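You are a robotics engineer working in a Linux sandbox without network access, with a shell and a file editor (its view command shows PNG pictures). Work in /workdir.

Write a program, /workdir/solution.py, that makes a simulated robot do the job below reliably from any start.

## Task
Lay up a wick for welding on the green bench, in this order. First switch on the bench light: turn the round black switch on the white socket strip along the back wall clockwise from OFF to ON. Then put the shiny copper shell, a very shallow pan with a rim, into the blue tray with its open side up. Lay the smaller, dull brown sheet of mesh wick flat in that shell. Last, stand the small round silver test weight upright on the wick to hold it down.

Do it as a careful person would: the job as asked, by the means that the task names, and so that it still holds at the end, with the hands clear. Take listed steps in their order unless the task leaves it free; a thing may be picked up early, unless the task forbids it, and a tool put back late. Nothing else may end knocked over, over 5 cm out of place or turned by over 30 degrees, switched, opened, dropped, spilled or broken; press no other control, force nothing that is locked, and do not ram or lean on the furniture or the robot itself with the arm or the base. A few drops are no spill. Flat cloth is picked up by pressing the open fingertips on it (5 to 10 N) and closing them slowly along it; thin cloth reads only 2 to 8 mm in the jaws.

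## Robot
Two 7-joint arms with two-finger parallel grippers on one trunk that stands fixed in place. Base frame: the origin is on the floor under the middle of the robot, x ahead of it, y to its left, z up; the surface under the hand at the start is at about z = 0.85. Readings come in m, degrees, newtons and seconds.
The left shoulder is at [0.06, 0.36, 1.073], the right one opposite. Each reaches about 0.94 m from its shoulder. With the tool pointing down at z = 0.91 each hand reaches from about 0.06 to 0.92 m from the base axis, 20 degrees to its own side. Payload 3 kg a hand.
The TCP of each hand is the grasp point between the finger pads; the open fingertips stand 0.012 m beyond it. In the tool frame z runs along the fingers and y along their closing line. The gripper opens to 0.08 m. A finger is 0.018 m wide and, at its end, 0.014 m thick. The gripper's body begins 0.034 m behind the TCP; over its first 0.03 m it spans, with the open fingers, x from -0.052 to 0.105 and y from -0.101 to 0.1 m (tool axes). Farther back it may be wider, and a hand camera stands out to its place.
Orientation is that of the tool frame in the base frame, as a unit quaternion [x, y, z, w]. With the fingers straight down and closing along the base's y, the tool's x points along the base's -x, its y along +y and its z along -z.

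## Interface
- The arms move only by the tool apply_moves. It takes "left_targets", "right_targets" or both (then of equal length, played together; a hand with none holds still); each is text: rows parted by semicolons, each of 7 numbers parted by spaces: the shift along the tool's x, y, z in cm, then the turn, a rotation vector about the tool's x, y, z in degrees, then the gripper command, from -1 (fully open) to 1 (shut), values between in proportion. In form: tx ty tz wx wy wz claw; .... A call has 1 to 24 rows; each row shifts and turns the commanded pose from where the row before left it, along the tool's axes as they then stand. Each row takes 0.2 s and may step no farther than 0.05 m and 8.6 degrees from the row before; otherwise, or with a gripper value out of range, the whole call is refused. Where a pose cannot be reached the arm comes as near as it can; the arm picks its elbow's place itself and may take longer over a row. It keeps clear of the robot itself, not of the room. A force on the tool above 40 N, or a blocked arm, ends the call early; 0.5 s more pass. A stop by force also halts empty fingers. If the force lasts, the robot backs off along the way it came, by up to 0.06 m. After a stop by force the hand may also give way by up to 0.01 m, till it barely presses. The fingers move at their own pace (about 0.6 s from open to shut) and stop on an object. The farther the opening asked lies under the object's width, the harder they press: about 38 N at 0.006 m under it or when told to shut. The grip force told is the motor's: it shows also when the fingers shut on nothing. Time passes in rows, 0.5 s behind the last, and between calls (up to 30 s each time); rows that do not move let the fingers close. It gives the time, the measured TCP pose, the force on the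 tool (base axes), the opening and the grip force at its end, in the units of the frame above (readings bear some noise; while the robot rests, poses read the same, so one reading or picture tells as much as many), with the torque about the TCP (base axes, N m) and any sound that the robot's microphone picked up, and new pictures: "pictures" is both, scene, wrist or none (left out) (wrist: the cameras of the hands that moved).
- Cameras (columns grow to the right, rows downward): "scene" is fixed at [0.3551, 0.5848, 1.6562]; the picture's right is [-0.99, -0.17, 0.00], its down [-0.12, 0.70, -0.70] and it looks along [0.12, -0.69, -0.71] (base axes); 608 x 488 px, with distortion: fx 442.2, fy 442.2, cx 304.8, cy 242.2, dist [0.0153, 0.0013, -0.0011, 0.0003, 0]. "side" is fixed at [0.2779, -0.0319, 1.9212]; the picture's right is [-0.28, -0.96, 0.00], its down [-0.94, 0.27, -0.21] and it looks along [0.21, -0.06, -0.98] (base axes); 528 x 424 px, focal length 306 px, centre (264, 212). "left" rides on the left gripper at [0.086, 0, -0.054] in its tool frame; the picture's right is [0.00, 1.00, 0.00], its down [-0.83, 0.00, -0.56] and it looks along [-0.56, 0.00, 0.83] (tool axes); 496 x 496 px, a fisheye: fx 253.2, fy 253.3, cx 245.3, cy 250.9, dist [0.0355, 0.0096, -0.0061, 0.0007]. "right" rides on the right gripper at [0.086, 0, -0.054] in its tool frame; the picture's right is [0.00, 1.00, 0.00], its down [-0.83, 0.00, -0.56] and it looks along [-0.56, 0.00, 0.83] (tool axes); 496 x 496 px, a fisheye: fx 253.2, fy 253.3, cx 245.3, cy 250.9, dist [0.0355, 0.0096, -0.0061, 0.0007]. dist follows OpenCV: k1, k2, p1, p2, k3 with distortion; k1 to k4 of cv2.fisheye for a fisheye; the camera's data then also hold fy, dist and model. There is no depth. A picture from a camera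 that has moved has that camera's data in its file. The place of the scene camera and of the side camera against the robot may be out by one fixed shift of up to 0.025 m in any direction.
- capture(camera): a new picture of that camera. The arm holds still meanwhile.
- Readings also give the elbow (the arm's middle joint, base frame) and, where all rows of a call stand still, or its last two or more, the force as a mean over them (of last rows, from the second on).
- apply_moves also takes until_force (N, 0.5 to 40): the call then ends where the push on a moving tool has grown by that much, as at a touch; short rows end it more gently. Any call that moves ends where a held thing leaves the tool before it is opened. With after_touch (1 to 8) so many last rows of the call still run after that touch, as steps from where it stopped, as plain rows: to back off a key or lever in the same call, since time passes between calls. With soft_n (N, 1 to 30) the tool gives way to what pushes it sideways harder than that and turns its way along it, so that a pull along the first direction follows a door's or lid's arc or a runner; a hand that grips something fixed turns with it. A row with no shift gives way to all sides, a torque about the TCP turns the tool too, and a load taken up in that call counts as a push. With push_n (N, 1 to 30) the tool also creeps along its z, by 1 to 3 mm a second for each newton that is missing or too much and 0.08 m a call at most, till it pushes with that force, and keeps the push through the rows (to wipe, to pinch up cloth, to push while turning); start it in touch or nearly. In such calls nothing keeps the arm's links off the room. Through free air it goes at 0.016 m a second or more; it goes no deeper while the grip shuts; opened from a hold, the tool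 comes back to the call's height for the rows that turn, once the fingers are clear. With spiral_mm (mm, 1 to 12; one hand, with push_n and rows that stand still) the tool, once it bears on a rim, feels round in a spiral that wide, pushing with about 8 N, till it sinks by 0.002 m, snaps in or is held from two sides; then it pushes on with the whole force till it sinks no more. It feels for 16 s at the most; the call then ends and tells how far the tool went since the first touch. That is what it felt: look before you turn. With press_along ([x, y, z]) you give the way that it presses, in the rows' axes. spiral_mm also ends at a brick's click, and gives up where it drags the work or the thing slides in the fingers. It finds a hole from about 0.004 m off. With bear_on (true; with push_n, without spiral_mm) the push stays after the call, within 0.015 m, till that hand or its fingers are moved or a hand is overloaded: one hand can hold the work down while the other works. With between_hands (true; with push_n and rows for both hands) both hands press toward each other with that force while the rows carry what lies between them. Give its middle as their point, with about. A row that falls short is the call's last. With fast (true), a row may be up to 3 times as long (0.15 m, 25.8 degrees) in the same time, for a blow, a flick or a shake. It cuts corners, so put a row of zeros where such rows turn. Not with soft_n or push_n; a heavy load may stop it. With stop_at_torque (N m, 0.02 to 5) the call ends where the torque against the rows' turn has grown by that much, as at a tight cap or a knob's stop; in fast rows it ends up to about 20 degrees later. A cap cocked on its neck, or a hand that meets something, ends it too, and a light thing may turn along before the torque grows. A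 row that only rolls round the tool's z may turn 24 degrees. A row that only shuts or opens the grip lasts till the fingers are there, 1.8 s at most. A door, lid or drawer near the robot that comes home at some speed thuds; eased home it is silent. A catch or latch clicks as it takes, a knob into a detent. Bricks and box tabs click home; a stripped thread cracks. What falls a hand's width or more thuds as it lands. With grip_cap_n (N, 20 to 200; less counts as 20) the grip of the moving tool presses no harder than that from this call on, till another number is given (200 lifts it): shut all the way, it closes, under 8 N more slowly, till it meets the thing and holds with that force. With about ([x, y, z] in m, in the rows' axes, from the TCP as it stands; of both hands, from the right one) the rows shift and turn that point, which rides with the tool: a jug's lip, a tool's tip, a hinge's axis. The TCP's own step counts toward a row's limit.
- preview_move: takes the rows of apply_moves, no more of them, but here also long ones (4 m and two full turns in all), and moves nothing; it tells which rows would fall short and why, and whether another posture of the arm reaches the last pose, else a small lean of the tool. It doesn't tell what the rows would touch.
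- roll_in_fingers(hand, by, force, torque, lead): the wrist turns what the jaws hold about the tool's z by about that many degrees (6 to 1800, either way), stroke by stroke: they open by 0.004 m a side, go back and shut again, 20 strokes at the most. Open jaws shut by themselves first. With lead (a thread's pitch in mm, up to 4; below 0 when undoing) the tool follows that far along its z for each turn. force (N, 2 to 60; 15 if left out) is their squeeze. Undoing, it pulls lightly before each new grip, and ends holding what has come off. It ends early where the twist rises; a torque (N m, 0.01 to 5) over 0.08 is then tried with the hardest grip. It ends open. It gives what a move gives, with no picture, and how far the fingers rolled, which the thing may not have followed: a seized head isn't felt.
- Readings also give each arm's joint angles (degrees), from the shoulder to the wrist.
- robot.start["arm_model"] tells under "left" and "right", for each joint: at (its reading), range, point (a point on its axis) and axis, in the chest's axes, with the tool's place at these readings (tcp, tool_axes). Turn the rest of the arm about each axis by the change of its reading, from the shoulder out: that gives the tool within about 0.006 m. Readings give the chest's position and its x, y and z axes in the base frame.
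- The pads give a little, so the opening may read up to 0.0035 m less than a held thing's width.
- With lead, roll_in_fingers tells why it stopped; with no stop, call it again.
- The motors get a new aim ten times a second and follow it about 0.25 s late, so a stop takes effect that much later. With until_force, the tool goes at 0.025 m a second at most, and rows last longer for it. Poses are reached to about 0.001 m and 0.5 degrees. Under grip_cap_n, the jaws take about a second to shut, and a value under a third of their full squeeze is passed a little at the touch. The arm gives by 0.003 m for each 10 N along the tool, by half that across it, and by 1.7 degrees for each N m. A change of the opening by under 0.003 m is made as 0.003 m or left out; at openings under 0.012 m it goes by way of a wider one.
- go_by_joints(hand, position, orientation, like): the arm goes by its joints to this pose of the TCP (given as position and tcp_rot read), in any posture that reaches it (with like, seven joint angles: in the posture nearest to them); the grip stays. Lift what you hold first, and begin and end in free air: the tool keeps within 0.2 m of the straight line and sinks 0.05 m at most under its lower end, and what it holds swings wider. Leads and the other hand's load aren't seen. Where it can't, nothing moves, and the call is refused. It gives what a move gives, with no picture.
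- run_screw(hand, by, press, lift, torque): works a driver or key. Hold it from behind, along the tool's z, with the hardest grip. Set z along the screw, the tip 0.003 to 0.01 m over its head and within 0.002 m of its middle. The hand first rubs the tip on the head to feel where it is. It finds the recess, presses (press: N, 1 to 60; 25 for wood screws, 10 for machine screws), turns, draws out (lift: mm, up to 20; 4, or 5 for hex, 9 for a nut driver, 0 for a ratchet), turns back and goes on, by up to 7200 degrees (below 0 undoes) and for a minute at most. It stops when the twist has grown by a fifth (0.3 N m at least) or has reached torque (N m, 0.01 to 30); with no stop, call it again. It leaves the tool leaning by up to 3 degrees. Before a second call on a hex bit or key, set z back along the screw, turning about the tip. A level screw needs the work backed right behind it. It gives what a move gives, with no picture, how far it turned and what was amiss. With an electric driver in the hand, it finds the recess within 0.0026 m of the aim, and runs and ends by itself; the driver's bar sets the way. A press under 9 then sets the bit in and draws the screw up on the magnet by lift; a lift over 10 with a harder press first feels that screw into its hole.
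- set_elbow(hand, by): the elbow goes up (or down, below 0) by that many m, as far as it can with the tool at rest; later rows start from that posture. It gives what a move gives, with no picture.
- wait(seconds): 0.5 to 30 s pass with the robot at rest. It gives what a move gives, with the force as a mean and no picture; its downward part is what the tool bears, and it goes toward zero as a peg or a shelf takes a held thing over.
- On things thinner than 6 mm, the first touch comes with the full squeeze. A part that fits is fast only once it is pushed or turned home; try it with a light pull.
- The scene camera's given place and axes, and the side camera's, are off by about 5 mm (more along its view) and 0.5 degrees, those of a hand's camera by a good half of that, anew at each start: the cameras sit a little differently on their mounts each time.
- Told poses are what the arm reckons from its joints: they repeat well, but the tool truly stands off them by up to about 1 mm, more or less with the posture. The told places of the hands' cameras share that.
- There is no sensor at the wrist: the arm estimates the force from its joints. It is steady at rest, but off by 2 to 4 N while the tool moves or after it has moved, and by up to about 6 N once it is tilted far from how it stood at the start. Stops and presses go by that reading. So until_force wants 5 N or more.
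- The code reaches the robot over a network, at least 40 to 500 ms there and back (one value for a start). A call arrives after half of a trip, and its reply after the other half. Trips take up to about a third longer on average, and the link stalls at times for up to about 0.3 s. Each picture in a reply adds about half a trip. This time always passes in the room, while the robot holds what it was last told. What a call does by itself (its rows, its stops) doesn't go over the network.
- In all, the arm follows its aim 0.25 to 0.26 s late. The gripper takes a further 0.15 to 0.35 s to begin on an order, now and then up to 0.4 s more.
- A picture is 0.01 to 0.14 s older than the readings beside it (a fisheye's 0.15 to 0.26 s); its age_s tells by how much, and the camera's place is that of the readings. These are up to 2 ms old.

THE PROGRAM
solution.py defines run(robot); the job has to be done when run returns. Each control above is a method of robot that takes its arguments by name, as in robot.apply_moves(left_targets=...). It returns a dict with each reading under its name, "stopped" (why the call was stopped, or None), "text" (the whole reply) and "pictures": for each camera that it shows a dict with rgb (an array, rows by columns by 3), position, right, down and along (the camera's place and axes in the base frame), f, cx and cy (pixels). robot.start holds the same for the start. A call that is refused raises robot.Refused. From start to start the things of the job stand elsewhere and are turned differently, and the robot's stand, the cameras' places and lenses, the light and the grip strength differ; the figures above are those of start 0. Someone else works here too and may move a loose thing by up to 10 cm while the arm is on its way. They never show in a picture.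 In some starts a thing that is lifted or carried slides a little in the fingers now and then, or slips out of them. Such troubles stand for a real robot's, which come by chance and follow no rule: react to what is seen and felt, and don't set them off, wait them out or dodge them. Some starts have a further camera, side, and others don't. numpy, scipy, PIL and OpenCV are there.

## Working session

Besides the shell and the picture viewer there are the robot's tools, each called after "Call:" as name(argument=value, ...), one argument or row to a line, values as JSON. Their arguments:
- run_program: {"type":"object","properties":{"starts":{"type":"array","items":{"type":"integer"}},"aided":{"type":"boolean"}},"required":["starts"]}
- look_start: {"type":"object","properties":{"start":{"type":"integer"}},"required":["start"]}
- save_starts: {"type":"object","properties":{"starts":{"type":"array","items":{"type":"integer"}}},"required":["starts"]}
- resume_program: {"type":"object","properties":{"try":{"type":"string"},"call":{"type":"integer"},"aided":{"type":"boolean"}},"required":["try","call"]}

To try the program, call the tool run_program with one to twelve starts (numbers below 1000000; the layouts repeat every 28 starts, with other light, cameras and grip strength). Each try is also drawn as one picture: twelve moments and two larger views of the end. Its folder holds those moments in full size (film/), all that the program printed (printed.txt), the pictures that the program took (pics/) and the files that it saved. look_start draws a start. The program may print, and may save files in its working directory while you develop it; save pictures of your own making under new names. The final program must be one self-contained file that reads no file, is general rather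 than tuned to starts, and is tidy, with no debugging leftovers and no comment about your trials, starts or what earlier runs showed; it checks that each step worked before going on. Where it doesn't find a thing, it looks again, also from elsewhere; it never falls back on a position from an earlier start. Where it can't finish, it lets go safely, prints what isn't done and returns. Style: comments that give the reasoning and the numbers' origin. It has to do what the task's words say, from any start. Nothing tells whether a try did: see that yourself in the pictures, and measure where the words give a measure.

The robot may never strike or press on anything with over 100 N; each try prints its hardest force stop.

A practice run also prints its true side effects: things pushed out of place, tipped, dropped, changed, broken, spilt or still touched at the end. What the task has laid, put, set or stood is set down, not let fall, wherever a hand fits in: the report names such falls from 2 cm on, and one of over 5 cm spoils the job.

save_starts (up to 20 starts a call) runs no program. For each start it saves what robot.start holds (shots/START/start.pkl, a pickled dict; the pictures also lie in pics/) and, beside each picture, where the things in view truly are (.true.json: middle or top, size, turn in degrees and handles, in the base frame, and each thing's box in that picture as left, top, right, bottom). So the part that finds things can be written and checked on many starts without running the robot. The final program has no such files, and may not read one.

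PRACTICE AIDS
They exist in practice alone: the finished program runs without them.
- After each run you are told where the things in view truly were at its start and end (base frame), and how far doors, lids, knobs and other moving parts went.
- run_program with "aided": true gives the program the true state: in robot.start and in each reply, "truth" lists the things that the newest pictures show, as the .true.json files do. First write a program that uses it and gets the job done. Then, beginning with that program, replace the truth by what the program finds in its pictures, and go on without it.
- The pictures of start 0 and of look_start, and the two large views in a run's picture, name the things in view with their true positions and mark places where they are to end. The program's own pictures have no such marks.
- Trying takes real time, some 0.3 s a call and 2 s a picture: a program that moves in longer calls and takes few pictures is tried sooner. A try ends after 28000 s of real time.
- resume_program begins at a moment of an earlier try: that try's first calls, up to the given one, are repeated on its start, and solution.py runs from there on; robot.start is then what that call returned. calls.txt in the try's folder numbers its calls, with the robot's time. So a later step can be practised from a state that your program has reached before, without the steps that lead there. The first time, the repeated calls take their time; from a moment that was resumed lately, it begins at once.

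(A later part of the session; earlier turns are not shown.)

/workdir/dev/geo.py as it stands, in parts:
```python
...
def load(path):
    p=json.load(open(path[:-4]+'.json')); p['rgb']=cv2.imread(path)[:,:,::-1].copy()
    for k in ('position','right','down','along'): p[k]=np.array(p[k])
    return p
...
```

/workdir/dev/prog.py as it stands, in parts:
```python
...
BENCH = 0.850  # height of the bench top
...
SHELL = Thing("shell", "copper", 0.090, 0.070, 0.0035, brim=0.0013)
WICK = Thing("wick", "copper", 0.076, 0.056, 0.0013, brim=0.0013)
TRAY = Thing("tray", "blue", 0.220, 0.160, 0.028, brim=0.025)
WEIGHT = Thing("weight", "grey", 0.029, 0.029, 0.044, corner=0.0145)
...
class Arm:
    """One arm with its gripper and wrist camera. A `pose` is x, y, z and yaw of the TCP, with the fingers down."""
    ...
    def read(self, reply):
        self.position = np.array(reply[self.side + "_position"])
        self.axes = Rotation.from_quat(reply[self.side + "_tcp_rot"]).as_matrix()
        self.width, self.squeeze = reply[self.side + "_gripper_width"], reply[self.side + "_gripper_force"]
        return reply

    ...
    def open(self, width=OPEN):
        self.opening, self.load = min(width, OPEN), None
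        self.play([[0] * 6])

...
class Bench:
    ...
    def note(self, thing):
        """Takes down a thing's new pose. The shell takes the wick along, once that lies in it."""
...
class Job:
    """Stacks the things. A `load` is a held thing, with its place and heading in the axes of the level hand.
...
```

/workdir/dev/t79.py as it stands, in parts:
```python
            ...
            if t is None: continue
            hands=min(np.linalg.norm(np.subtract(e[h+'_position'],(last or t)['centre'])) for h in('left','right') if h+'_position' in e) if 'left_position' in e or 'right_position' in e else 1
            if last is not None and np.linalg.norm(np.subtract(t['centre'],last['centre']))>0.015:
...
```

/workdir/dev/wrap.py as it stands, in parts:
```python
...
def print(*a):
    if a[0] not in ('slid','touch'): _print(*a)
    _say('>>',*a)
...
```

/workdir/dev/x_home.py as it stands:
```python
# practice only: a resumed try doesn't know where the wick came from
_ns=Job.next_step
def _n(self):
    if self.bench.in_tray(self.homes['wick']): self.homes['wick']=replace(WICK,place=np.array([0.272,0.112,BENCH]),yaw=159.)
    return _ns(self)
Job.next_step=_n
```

Call:
resume_program(
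  try="046_start8400",
  call=151,
  aided=true,
)

```text
start 8400: the program crashed; ended at 289 s after 0 calls; force stops 0; side effects: none; picture: runs/048_start8400/film.png
truly, at the start (base frame, m): wick bench light switch middle [0.929, -0.02, 1.05], turned to 0.0 degrees (shut 0.0, open 90.0); clean shell middle [0.401, -0.214, 0.852], turned 152.0 degrees; wick tray top [0.47, 0.019, 0.854], turned -115.0 degrees; mesh wick middle [0.272, 0.112, 0.851], turned 159.0 degrees; test weight middle [0.303, 0.026, 0.872], turned -126.0 degrees; spot welder ram middle [0.635, -0.45, 1.049], slid to -0.0 (shut 0.0, open 0.04); spot welder lever middle [0.674, -0.501, 1.172], turned to -0.0 degrees (shut 0.0, open 75.0); spot welder power switch middle [0.548, -0.22, 0.91], turned to 0.0 degrees (shut 0.0, open 90.0); wick tray middle [0.47, 0.019, 0.864], turned -115.0 degrees; powder can middle [0.764, -0.199, 1.574], turned -88.0 degrees
truly, at the end (base frame, m): wick bench light switch middle [0.929, -0.02, 1.05], turned to 90.0 degrees (shut 0.0, open 90.0); clean shell middle [0.46, -0.028, 0.856], turned 146.0 degrees; wick tray top [0.47, 0.019, 0.854], turned -115.0 degrees; mesh wick middle [0.459, -0.031, 0.858], turned -128.0 degrees; test weight middle [0.303, 0.026, 0.872], turned -126.0 degrees; wick tray middle [0.47, 0.019, 0.864], turned -115.0 degrees; spot welder power switch middle [0.548, -0.22, 0.91], turned to 0.0 degrees (shut 0.0, open 90.0); wick bench shells drawer middle [0.437, 0.024, 0.638], slid to 0.0 (shut 0.0, open 0.384); spot welder lever middle [0.674, -0.501, 1.172], turned to -0.0 degrees (shut 0.0, open 75.0); spot welder ram middle [0.635, -0.45, 1.049], slid to -0.0 (shut 0.0, open 0.04); hand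 brush middle [0.29, -0.811, 0.889], turned 90.0 degrees; powder spoon middle [0.39, -0.73, 0.857], turned -10.0 degrees
truly, parts that move: wick bench light switch turns from 0 (shut) to 90 (open) degrees: 0 at the start, 0 to 90 on the way, 90 at the end; spot welder ram slides from 0 (shut) to 40 (open) mm: -0 at the start, -0 to -0 on the way, -0 at the end; spot welder lever turns from 0 (shut) to 75 (open) degrees: -0 at the start, -0 to -0 on the way, -0 at the end; spot welder power switch turns from 0 (shut) to 90 (open) degrees: 0 at the start, 0 to 0 on the way, 0 at the end; wick bench shells drawer slides from 0 (shut) to 384 (open) mm: 0 at the start, 0 to 0 on the way, 0 at the end
Traceback (most recent call last):
  File "solution.py", line 1662, in run
    try: _run(_Proxy(robot))
         ~~~~^^^^^^^^^^^^^^^
  File "solution.py", line 1580, in run
    arms, job = [Arm(robot, "left"), Arm(robot, "right")], None
                                     ~~~^^^^^^^^^^^^^^^^
  File "solution.py", line 528, in __init__
    self.calibrate(robot.start["pictures"][side])
                   ~~~~~~~~~~~~~~~~~~~~~~~^^^^^^
KeyError: 'right'
```

```bash
cd /workdir; ls dev/x_*; grep -n "switch foot\|foot" runs/046_start8400/trace.txt | head -3; cat >> dev/x_home.py <<'E'
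_ai=Arm.__init__
def _i(self,robot,side):
    if side not in robot.start['pictures']: robot.start['pictures'][side]=robot.capture(camera=side)['pictures'][side]
    _ai(self,robot,side)
Arm.__init__=_i
def switch_on(arms): return np.array([0.94,-0.02,1.05])
E
sh dev/build.sh "src/z_dbg.py dev/x_home.py"; sed -n 1,200p dev/wrap.py | head -40; grep -n "KNOB\|STRIP" src/c_knob.py | head -5
```

```text
dev/x_askew.py
dev/x_drop.py
dev/x_grip.py
dev/x_grip2.py
dev/x_grip3.py
dev/x_grip4.py
dev/x_home.py
dev/x_lean.py
dev/x_lean2.py
dev/x_slide.py
dev/x_tip.py
dev/x_topple.py
dev/x_turn.py

# ------------------------------------------------------------------ dev wrapper
import pickle as _pk, time as _time
np.set_printoptions(precision=4,suppress=True,linewidth=200)
_TR={}; _LOG=[]; _VERB=True
_OUT=None
def _say(*a):
    global _OUT
    _OUT=_OUT or open('trace.txt','w'); _print(*a,file=_OUT,flush=True)
import builtins; _print=builtins.print
def print(*a):
    if a[0] not in ('slid','touch'): _print(*a)
    _say('>>',*a)
def T(name): return _TR.get(name,{})
class _Proxy:
    def __init__(s,r):
        s._r=r; s.Refused=r.Refused; s.start=s._note('start',{},r.start)
    def _note(s,n,kw,rep):
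        for t in rep.get('truth',[]) or []:
            if 'centre' in t: _TR[t['name']]=t
        d={k:v for k,v in rep.items() if k not in('pictures','arm_model')}; d['pics']=list(rep.get('pictures') or {}); d['call']=n; d['kw']=kw; d['known']=dict(_TR); _LOG.append(d)
        if _VERB and n not in('capture','start','preview_move'):
            h=kw.get('hand') or ('left' if 'left_targets' in kw else 'right')
            extra=[l[:90] for l in rep['text'].split('\n') if l and not l.startswith(('stops so far','pictures','left_','right_','chest','clock','left joints','right joints'))]
            _say(f"  [{len(_LOG)-1}] {rep['clock']:.0f} {n[:5]} {h[0]} {np.array(rep[h+'_position'])} F{np.round(rep[h+'_ft_force']).astype(int)} w{rep[h+'_gripper_width']:.4f} q{np.round(rep[h+'_joint angles']).astype(int)}",*extra)
        return {k:v for k,v in rep.items() if k!='truth'}
    def __getattr__(s,n):
        f=getattr(s._r,n)
        return lambda **kw: s._note(n,kw,f(**kw))
_run=run
def run(robot):
    try: _run(_Proxy(robot))
    finally: _pk.dump(_LOG,open('log.pkl','wb'))
3:KNOB_RADIUS = 0.0175  # of its round body
4:KNOB_FRONT = 0.026  # the bar of the knob stands this far proud of the socket strip
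5:KNOB_BODY = 0.010  # and its round body, whose outline is seen, this far on average
30:            if on_wall and miss < 0.006 and all(0.75 < radius / KNOB_RADIUS < 1.4 for radius in radii):
31:                found.append((sum(roundness for _, _, roundness in pair), point + [KNOB_BODY, 0, 0]))
```

Call:
resume_program(
  try="046_start8400",
  call=151,
  aided=true,
)

```text
start 8400: the program ran to its end; ended at 333 s after 22 calls; force stops 0; side effects: none; picture: runs/049_start8400/film.png
truly, at the start (base frame, m): wick bench light switch middle [0.929, -0.02, 1.05], turned to 0.0 degrees (shut 0.0, open 90.0); clean shell middle [0.401, -0.214, 0.852], turned 152.0 degrees; wick tray top [0.47, 0.019, 0.854], turned -115.0 degrees; mesh wick middle [0.272, 0.112, 0.851], turned 159.0 degrees; test weight middle [0.303, 0.026, 0.872], turned -126.0 degrees; spot welder ram middle [0.635, -0.45, 1.049], slid to -0.0 (shut 0.0, open 0.04); spot welder lever middle [0.674, -0.501, 1.172], turned to -0.0 degrees (shut 0.0, open 75.0); spot welder power switch middle [0.548, -0.22, 0.91], turned to 0.0 degrees (shut 0.0, open 90.0); wick tray middle [0.47, 0.019, 0.864], turned -115.0 degrees; powder can middle [0.764, -0.199, 1.574], turned -88.0 degrees
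truly, at the end (base frame, m): wick bench light switch middle [0.929, -0.02, 1.05], turned to 90.0 degrees (shut 0.0, open 90.0); clean shell middle [0.46, -0.028, 0.856], turned 146.0 degrees; wick tray top [0.47, 0.019, 0.854], turned -115.0 degrees; mesh wick middle [0.459, -0.031, 0.858], turned -128.0 degrees; test weight middle [0.303, 0.026, 0.872], turned -126.0 degrees; spot welder ram middle [0.635, -0.45, 1.049], slid to -0.0 (shut 0.0, open 0.04); spot welder power switch middle [0.548, -0.22, 0.91], turned to 0.0 degrees (shut 0.0, open 90.0); spot welder lever middle [0.674, -0.501, 1.172], turned to -0.0 degrees (shut 0.0, open 75.0); wick tray middle [0.47, 0.019, 0.864], turned -115.0 degrees
truly, parts that move: wick bench light switch turns from 0 (shut) to 90 (open) degrees: 0 at the start, 0 to 90 on the way, 90 at the end; spot welder ram slides from 0 (shut) to 40 (open) mm: -0 at the start, -0 to -0 on the way, -0 at the end; spot welder lever turns from 0 (shut) to 75 (open) degrees: -0 at the start, -0 to -0 on the way, -0 at the end; spot welder power switch turns from 0 (shut) to 90 (open) degrees: 0 at the start, 0 to 0 on the way, 0 at the end; wick bench shells drawer slides from 0 (shut) to 384 (open) mm: 0 at the start, 0 to 0 on the way, 0 at the end
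END wick [-0.8  3.   2. ] yaw 86 tilt 0 | weight [161.2  40.   14. ] tilt 0 | shell [47. 11. -8.] 0
Giving up: not found: wick
Not done: the shell in the tray, the wick in the shell, the weight upright on the wick
```

```bash
cd /workdir; cat >> dev/x_home.py <<'E'
_sv=Job.survey
def _s(self,kinds):
    if not self.bench.things:
        for k,p,y in((TRAY,[0.47,0.019],-115),(SHELL,[0.46,-0.028],146),(WICK,[0.459,-0.031],-128),(WEIGHT,[0.303,0.026],0)):
            self.bench.note(replace(k,place=np.array([*p,BENCH]),yaw=float(y)))
    _sv(self,kinds)
Job.survey=_s
E
sh dev/build.sh "src/z_dbg.py dev/x_home.py"
```

```text
(no output)
```

Call:
resume_program(
  try="046_start8400",
  call=151,
  aided=true,
)

```text
start 8400: the program ran to its end; ended at 334 s after 22 calls; force stops 0; side effects: none; picture: runs/050_start8400/film.png
truly, at the start (base frame, m): wick bench light switch middle [0.929, -0.02, 1.05], turned to 0.0 degrees (shut 0.0, open 90.0); clean shell middle [0.401, -0.214, 0.852], turned 152.0 degrees; wick tray top [0.47, 0.019, 0.854], turned -115.0 degrees; mesh wick middle [0.272, 0.112, 0.851], turned 159.0 degrees; test weight middle [0.303, 0.026, 0.872], turned -126.0 degrees; spot welder ram middle [0.635, -0.45, 1.049], slid to -0.0 (shut 0.0, open 0.04); spot welder lever middle [0.674, -0.501, 1.172], turned to -0.0 degrees (shut 0.0, open 75.0); spot welder power switch middle [0.548, -0.22, 0.91], turned to 0.0 degrees (shut 0.0, open 90.0); wick tray middle [0.47, 0.019, 0.864], turned -115.0 degrees; powder can middle [0.764, -0.199, 1.574], turned -88.0 degrees
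truly, at the end (base frame, m): wick bench light switch middle [0.929, -0.02, 1.05], turned to 90.0 degrees (shut 0.0, open 90.0); clean shell middle [0.46, -0.028, 0.856], turned 146.0 degrees; wick tray top [0.47, 0.019, 0.854], turned -115.0 degrees; mesh wick middle [0.459, -0.031, 0.858], turned -128.0 degrees; test weight middle [0.303, 0.026, 0.872], turned -126.0 degrees; spot welder ram middle [0.635, -0.45, 1.049], slid to -0.0 (shut 0.0, open 0.04); spot welder power switch middle [0.548, -0.22, 0.91], turned to 0.0 degrees (shut 0.0, open 90.0); spot welder lever middle [0.674, -0.501, 1.172], turned to -0.0 degrees (shut 0.0, open 75.0); wick tray middle [0.47, 0.019, 0.864], turned -115.0 degrees
truly, parts that move: wick bench light switch turns from 0 (shut) to 90 (open) degrees: 0 at the start, 0 to 90 on the way, 90 at the end; spot welder ram slides from 0 (shut) to 40 (open) mm: -0 at the start, -0 to -0 on the way, -0 at the end; spot welder lever turns from 0 (shut) to 75 (open) degrees: -0 at the start, -0 to -0 on the way, -0 at the end; spot welder power switch turns from 0 (shut) to 90 (open) degrees: 0 at the start, 0 to 0 on the way, 0 at the end; wick bench shells drawer slides from 0 (shut) to 384 (open) mm: 0 at the start, 0 to 0 on the way, 0 at the end
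END wick [-0.8  3.   2. ] yaw 86 tilt 0 | weight [161.2  40.   14. ] tilt 0 | shell [47. 11. -8.] 0
Giving up: not found: wick
Not done: the shell in the tray, the wick in the shell, the weight upright on the wick
```

```bash
cd /workdir; python - <<'E'
s=open('dev/x_home.py').read()
s=s.replace("""yaw=float(y)))
    _sv(self,kinds)""","""yaw=float(y)))
        kinds=[TRAY]
    _sv(self,kinds)""")
open('dev/x_home.py','w').write(s)
E
sh dev/build.sh "src/z_dbg.py dev/x_home.py"
```

```text
(no output)
```

Call:
resume_program(
  try="046_start8400",
  call=151,
  aided=true,
)

```text
start 8400: the program ran to its end; ended at 415 s after 67 calls; force stops 0; side effects: none; picture: runs/051_start8400/film.png
truly, at the start (base frame, m): wick bench light switch middle [0.929, -0.02, 1.05], turned to 0.0 degrees (shut 0.0, open 90.0); clean shell middle [0.401, -0.214, 0.852], turned 152.0 degrees; wick tray top [0.47, 0.019, 0.854], turned -115.0 degrees; mesh wick middle [0.272, 0.112, 0.851], turned 159.0 degrees; test weight middle [0.303, 0.026, 0.872], turned -126.0 degrees; spot welder ram middle [0.635, -0.45, 1.049], slid to -0.0 (shut 0.0, open 0.04); spot welder lever middle [0.674, -0.501, 1.172], turned to -0.0 degrees (shut 0.0, open 75.0); spot welder power switch middle [0.548, -0.22, 0.91], turned to 0.0 degrees (shut 0.0, open 90.0); wick tray middle [0.47, 0.019, 0.864], turned -115.0 degrees; powder can middle [0.764, -0.199, 1.574], turned -88.0 degrees
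truly, at the end (base frame, m): wick bench light switch middle [0.929, -0.02, 1.05], turned to 90.0 degrees (shut 0.0, open 90.0); clean shell middle [0.46, -0.029, 0.856], turned 146.0 degrees; wick tray top [0.47, 0.019, 0.854], turned -115.0 degrees; mesh wick middle [0.46, -0.027, 0.858], turned 145.0 degrees; test weight middle [0.461, -0.026, 0.881], turned -131.0 degrees; wick tray middle [0.47, 0.019, 0.864], turned -115.0 degrees; spot welder power switch middle [0.548, -0.22, 0.91], turned to 0.0 degrees (shut 0.0, open 90.0); contact thermometer middle [0.375, 0.764, 0.862], turned 70.0 degrees
truly, parts that move: wick bench light switch turns from 0 (shut) to 90 (open) degrees: 0 at the start, 0 to 90 on the way, 90 at the end; spot welder ram slides from 0 (shut) to 40 (open) mm: -0 at the start, -0 to -0 on the way, -0 at the end; spot welder lever turns from 0 (shut) to 75 (open) degrees: -0 at the start, -0 to -0 on the way, -0 at the end; spot welder power switch turns from 0 (shut) to 90 (open) degrees: 0 at the start, 0 to 0 on the way, 0 at the end; wick bench shells drawer slides from 0 (shut) to 384 (open) mm: 0 at the start, 0 to 0 on the way, 0 at the end
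END wick [ 1.1 -1.7  2. ] yaw -1 tilt 0 | weight [-0.3 -1.4 23. ] tilt 0 | shell [48. 11. -8.] 0
In doubt: no picture showed the shell's open side.
Done: the light switched on, the shell in the tray, the wick in the shell, the weight upright on the wick
```

```bash
cd /workdir; python - <<'E'
import pickle,re
L=pickle.load(open('runs/046_start8400/log.pkl','rb'))
k=L[205]['known']; print(L[205]['left_position'],L[205]['right_position'])
v=[(n,k[m]['centre'][:2],k[m]['yaw']) for n,m in(('TRAY','wick tray'),('SHELL','clean shell'),('WICK','mesh wick'),('WEIGHT','test weight'))]
s=open('dev/x_home.py').read()
s=re.sub(r"for k,p,y in\(.*\):","for k,p,y in("+",".join(f"({n},{p},{y})" for n,p,y in v)+"):",s); print(v)
open('dev/x_home.py','w').write(s)
E
sh dev/build.sh "src/z_dbg.py dev/x_home.py"
```

```text
[0.4399, -0.0545, 0.9347] [0.3099, -0.54, 1.22]
[('TRAY', [0.47, 0.015], -115.0), ('SHELL', [0.455, -0.049], 146.0), ('WICK', [0.457, -0.044], -143.0), ('WEIGHT', [0.303, 0.026], -126.0)]
```

Call:
resume_program(
  try="046_start8400",
  call=205,
  aided=true,
)

```text
start 8400: the program ran to its end; ended at 582 s after 96 calls; force stops 0; side effects: none; picture: runs/052_start8400/film.png
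truly, at the start (base frame, m): wick bench light switch middle [0.929, -0.02, 1.05], turned to 0.0 degrees (shut 0.0, open 90.0); clean shell middle [0.401, -0.214, 0.852], turned 152.0 degrees; wick tray top [0.47, 0.019, 0.854], turned -115.0 degrees; mesh wick middle [0.272, 0.112, 0.851], turned 159.0 degrees; test weight middle [0.303, 0.026, 0.872], turned -126.0 degrees; spot welder ram middle [0.635, -0.45, 1.049], slid to -0.0 (shut 0.0, open 0.04); spot welder lever middle [0.674, -0.501, 1.172], turned to -0.0 degrees (shut 0.0, open 75.0); spot welder power switch middle [0.548, -0.22, 0.91], turned to 0.0 degrees (shut 0.0, open 90.0); wick tray middle [0.47, 0.019, 0.864], turned -115.0 degrees; powder can middle [0.764, -0.199, 1.574], turned -88.0 degrees
truly, at the end (base frame, m): wick bench light switch middle [0.929, -0.02, 1.05], turned to 90.0 degrees (shut 0.0, open 90.0); clean shell middle [0.459, -0.031, 0.856], turned 146.0 degrees; wick tray top [0.47, 0.016, 0.854], turned -115.0 degrees; mesh wick middle [0.458, -0.03, 0.858], turned 146.0 degrees; test weight middle [0.46, -0.032, 0.881], turned -131.0 degrees; spot welder power switch middle [0.548, -0.22, 0.91], turned to 0.0 degrees (shut 0.0, open 90.0); wick tray middle [0.47, 0.016, 0.864], turned -115.0 degrees; spot welder lever middle [0.674, -0.501, 1.172], turned to -0.0 degrees (shut 0.0, open 75.0); spot welder ram middle [0.635, -0.45, 1.049], slid to -0.0 (shut 0.0, open 0.04); hand brush middle [0.29, -0.811, 0.889], turned 90.0 degrees; powder spoon middle [0.39, -0.73, 0.857], turned -10.0 degrees
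truly, parts that move: wick bench light switch turns from 0 (shut) to 90 (open) degrees: 0 at the start, 0 to 90 on the way, 90 at the end; spot welder ram slides from 0 (shut) to 40 (open) mm: -0 at the start, -0 to -0 on the way, -0 at the end; spot welder lever turns from 0 (shut) to 75 (open) degrees: -0 at the start, -0 to -0 on the way, -0 at the end; spot welder power switch turns from 0 (shut) to 90 (open) degrees: 0 at the start, 0 to 0 on the way, 0 at the end; wick bench shells drawer slides from 0 (shut) to 384 (open) mm: 0 at the start, 0 to 0 on the way, 0 at the end; wick bench powder drawer slides from 0 (shut) to 384 (open) mm: 0 at the start, 0 to 0 on the way, 0 at the end
With the weight: the weight isn't where it was seen
END wick [ 1.4 -0.3  2. ] yaw 0 tilt 0 | weight [-2.8  0.5 23. ] tilt 0 | shell [47. 10. -8.] 0
In doubt: no picture showed the shell's open side.
Done: the light switched on, the shell in the tray, the wick in the shell, the weight upright on the wick
```

```bash
cd /workdir; sh dev/build.sh src/z_dbg.py; cp dev/prog.py solution.py; cp solution.py final_v2.py; python -m pyflakes solution.py 2>&1 | head; awk 'length>120' solution.py; wc -l solution.py; grep -n "truth\|open(\"\|pickle\|_say" solution.py; python -c "import ast;ast.parse(open('solution.py').read())"
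```

```text
python3.13: No module named pyflakes
1594 solution.py
```

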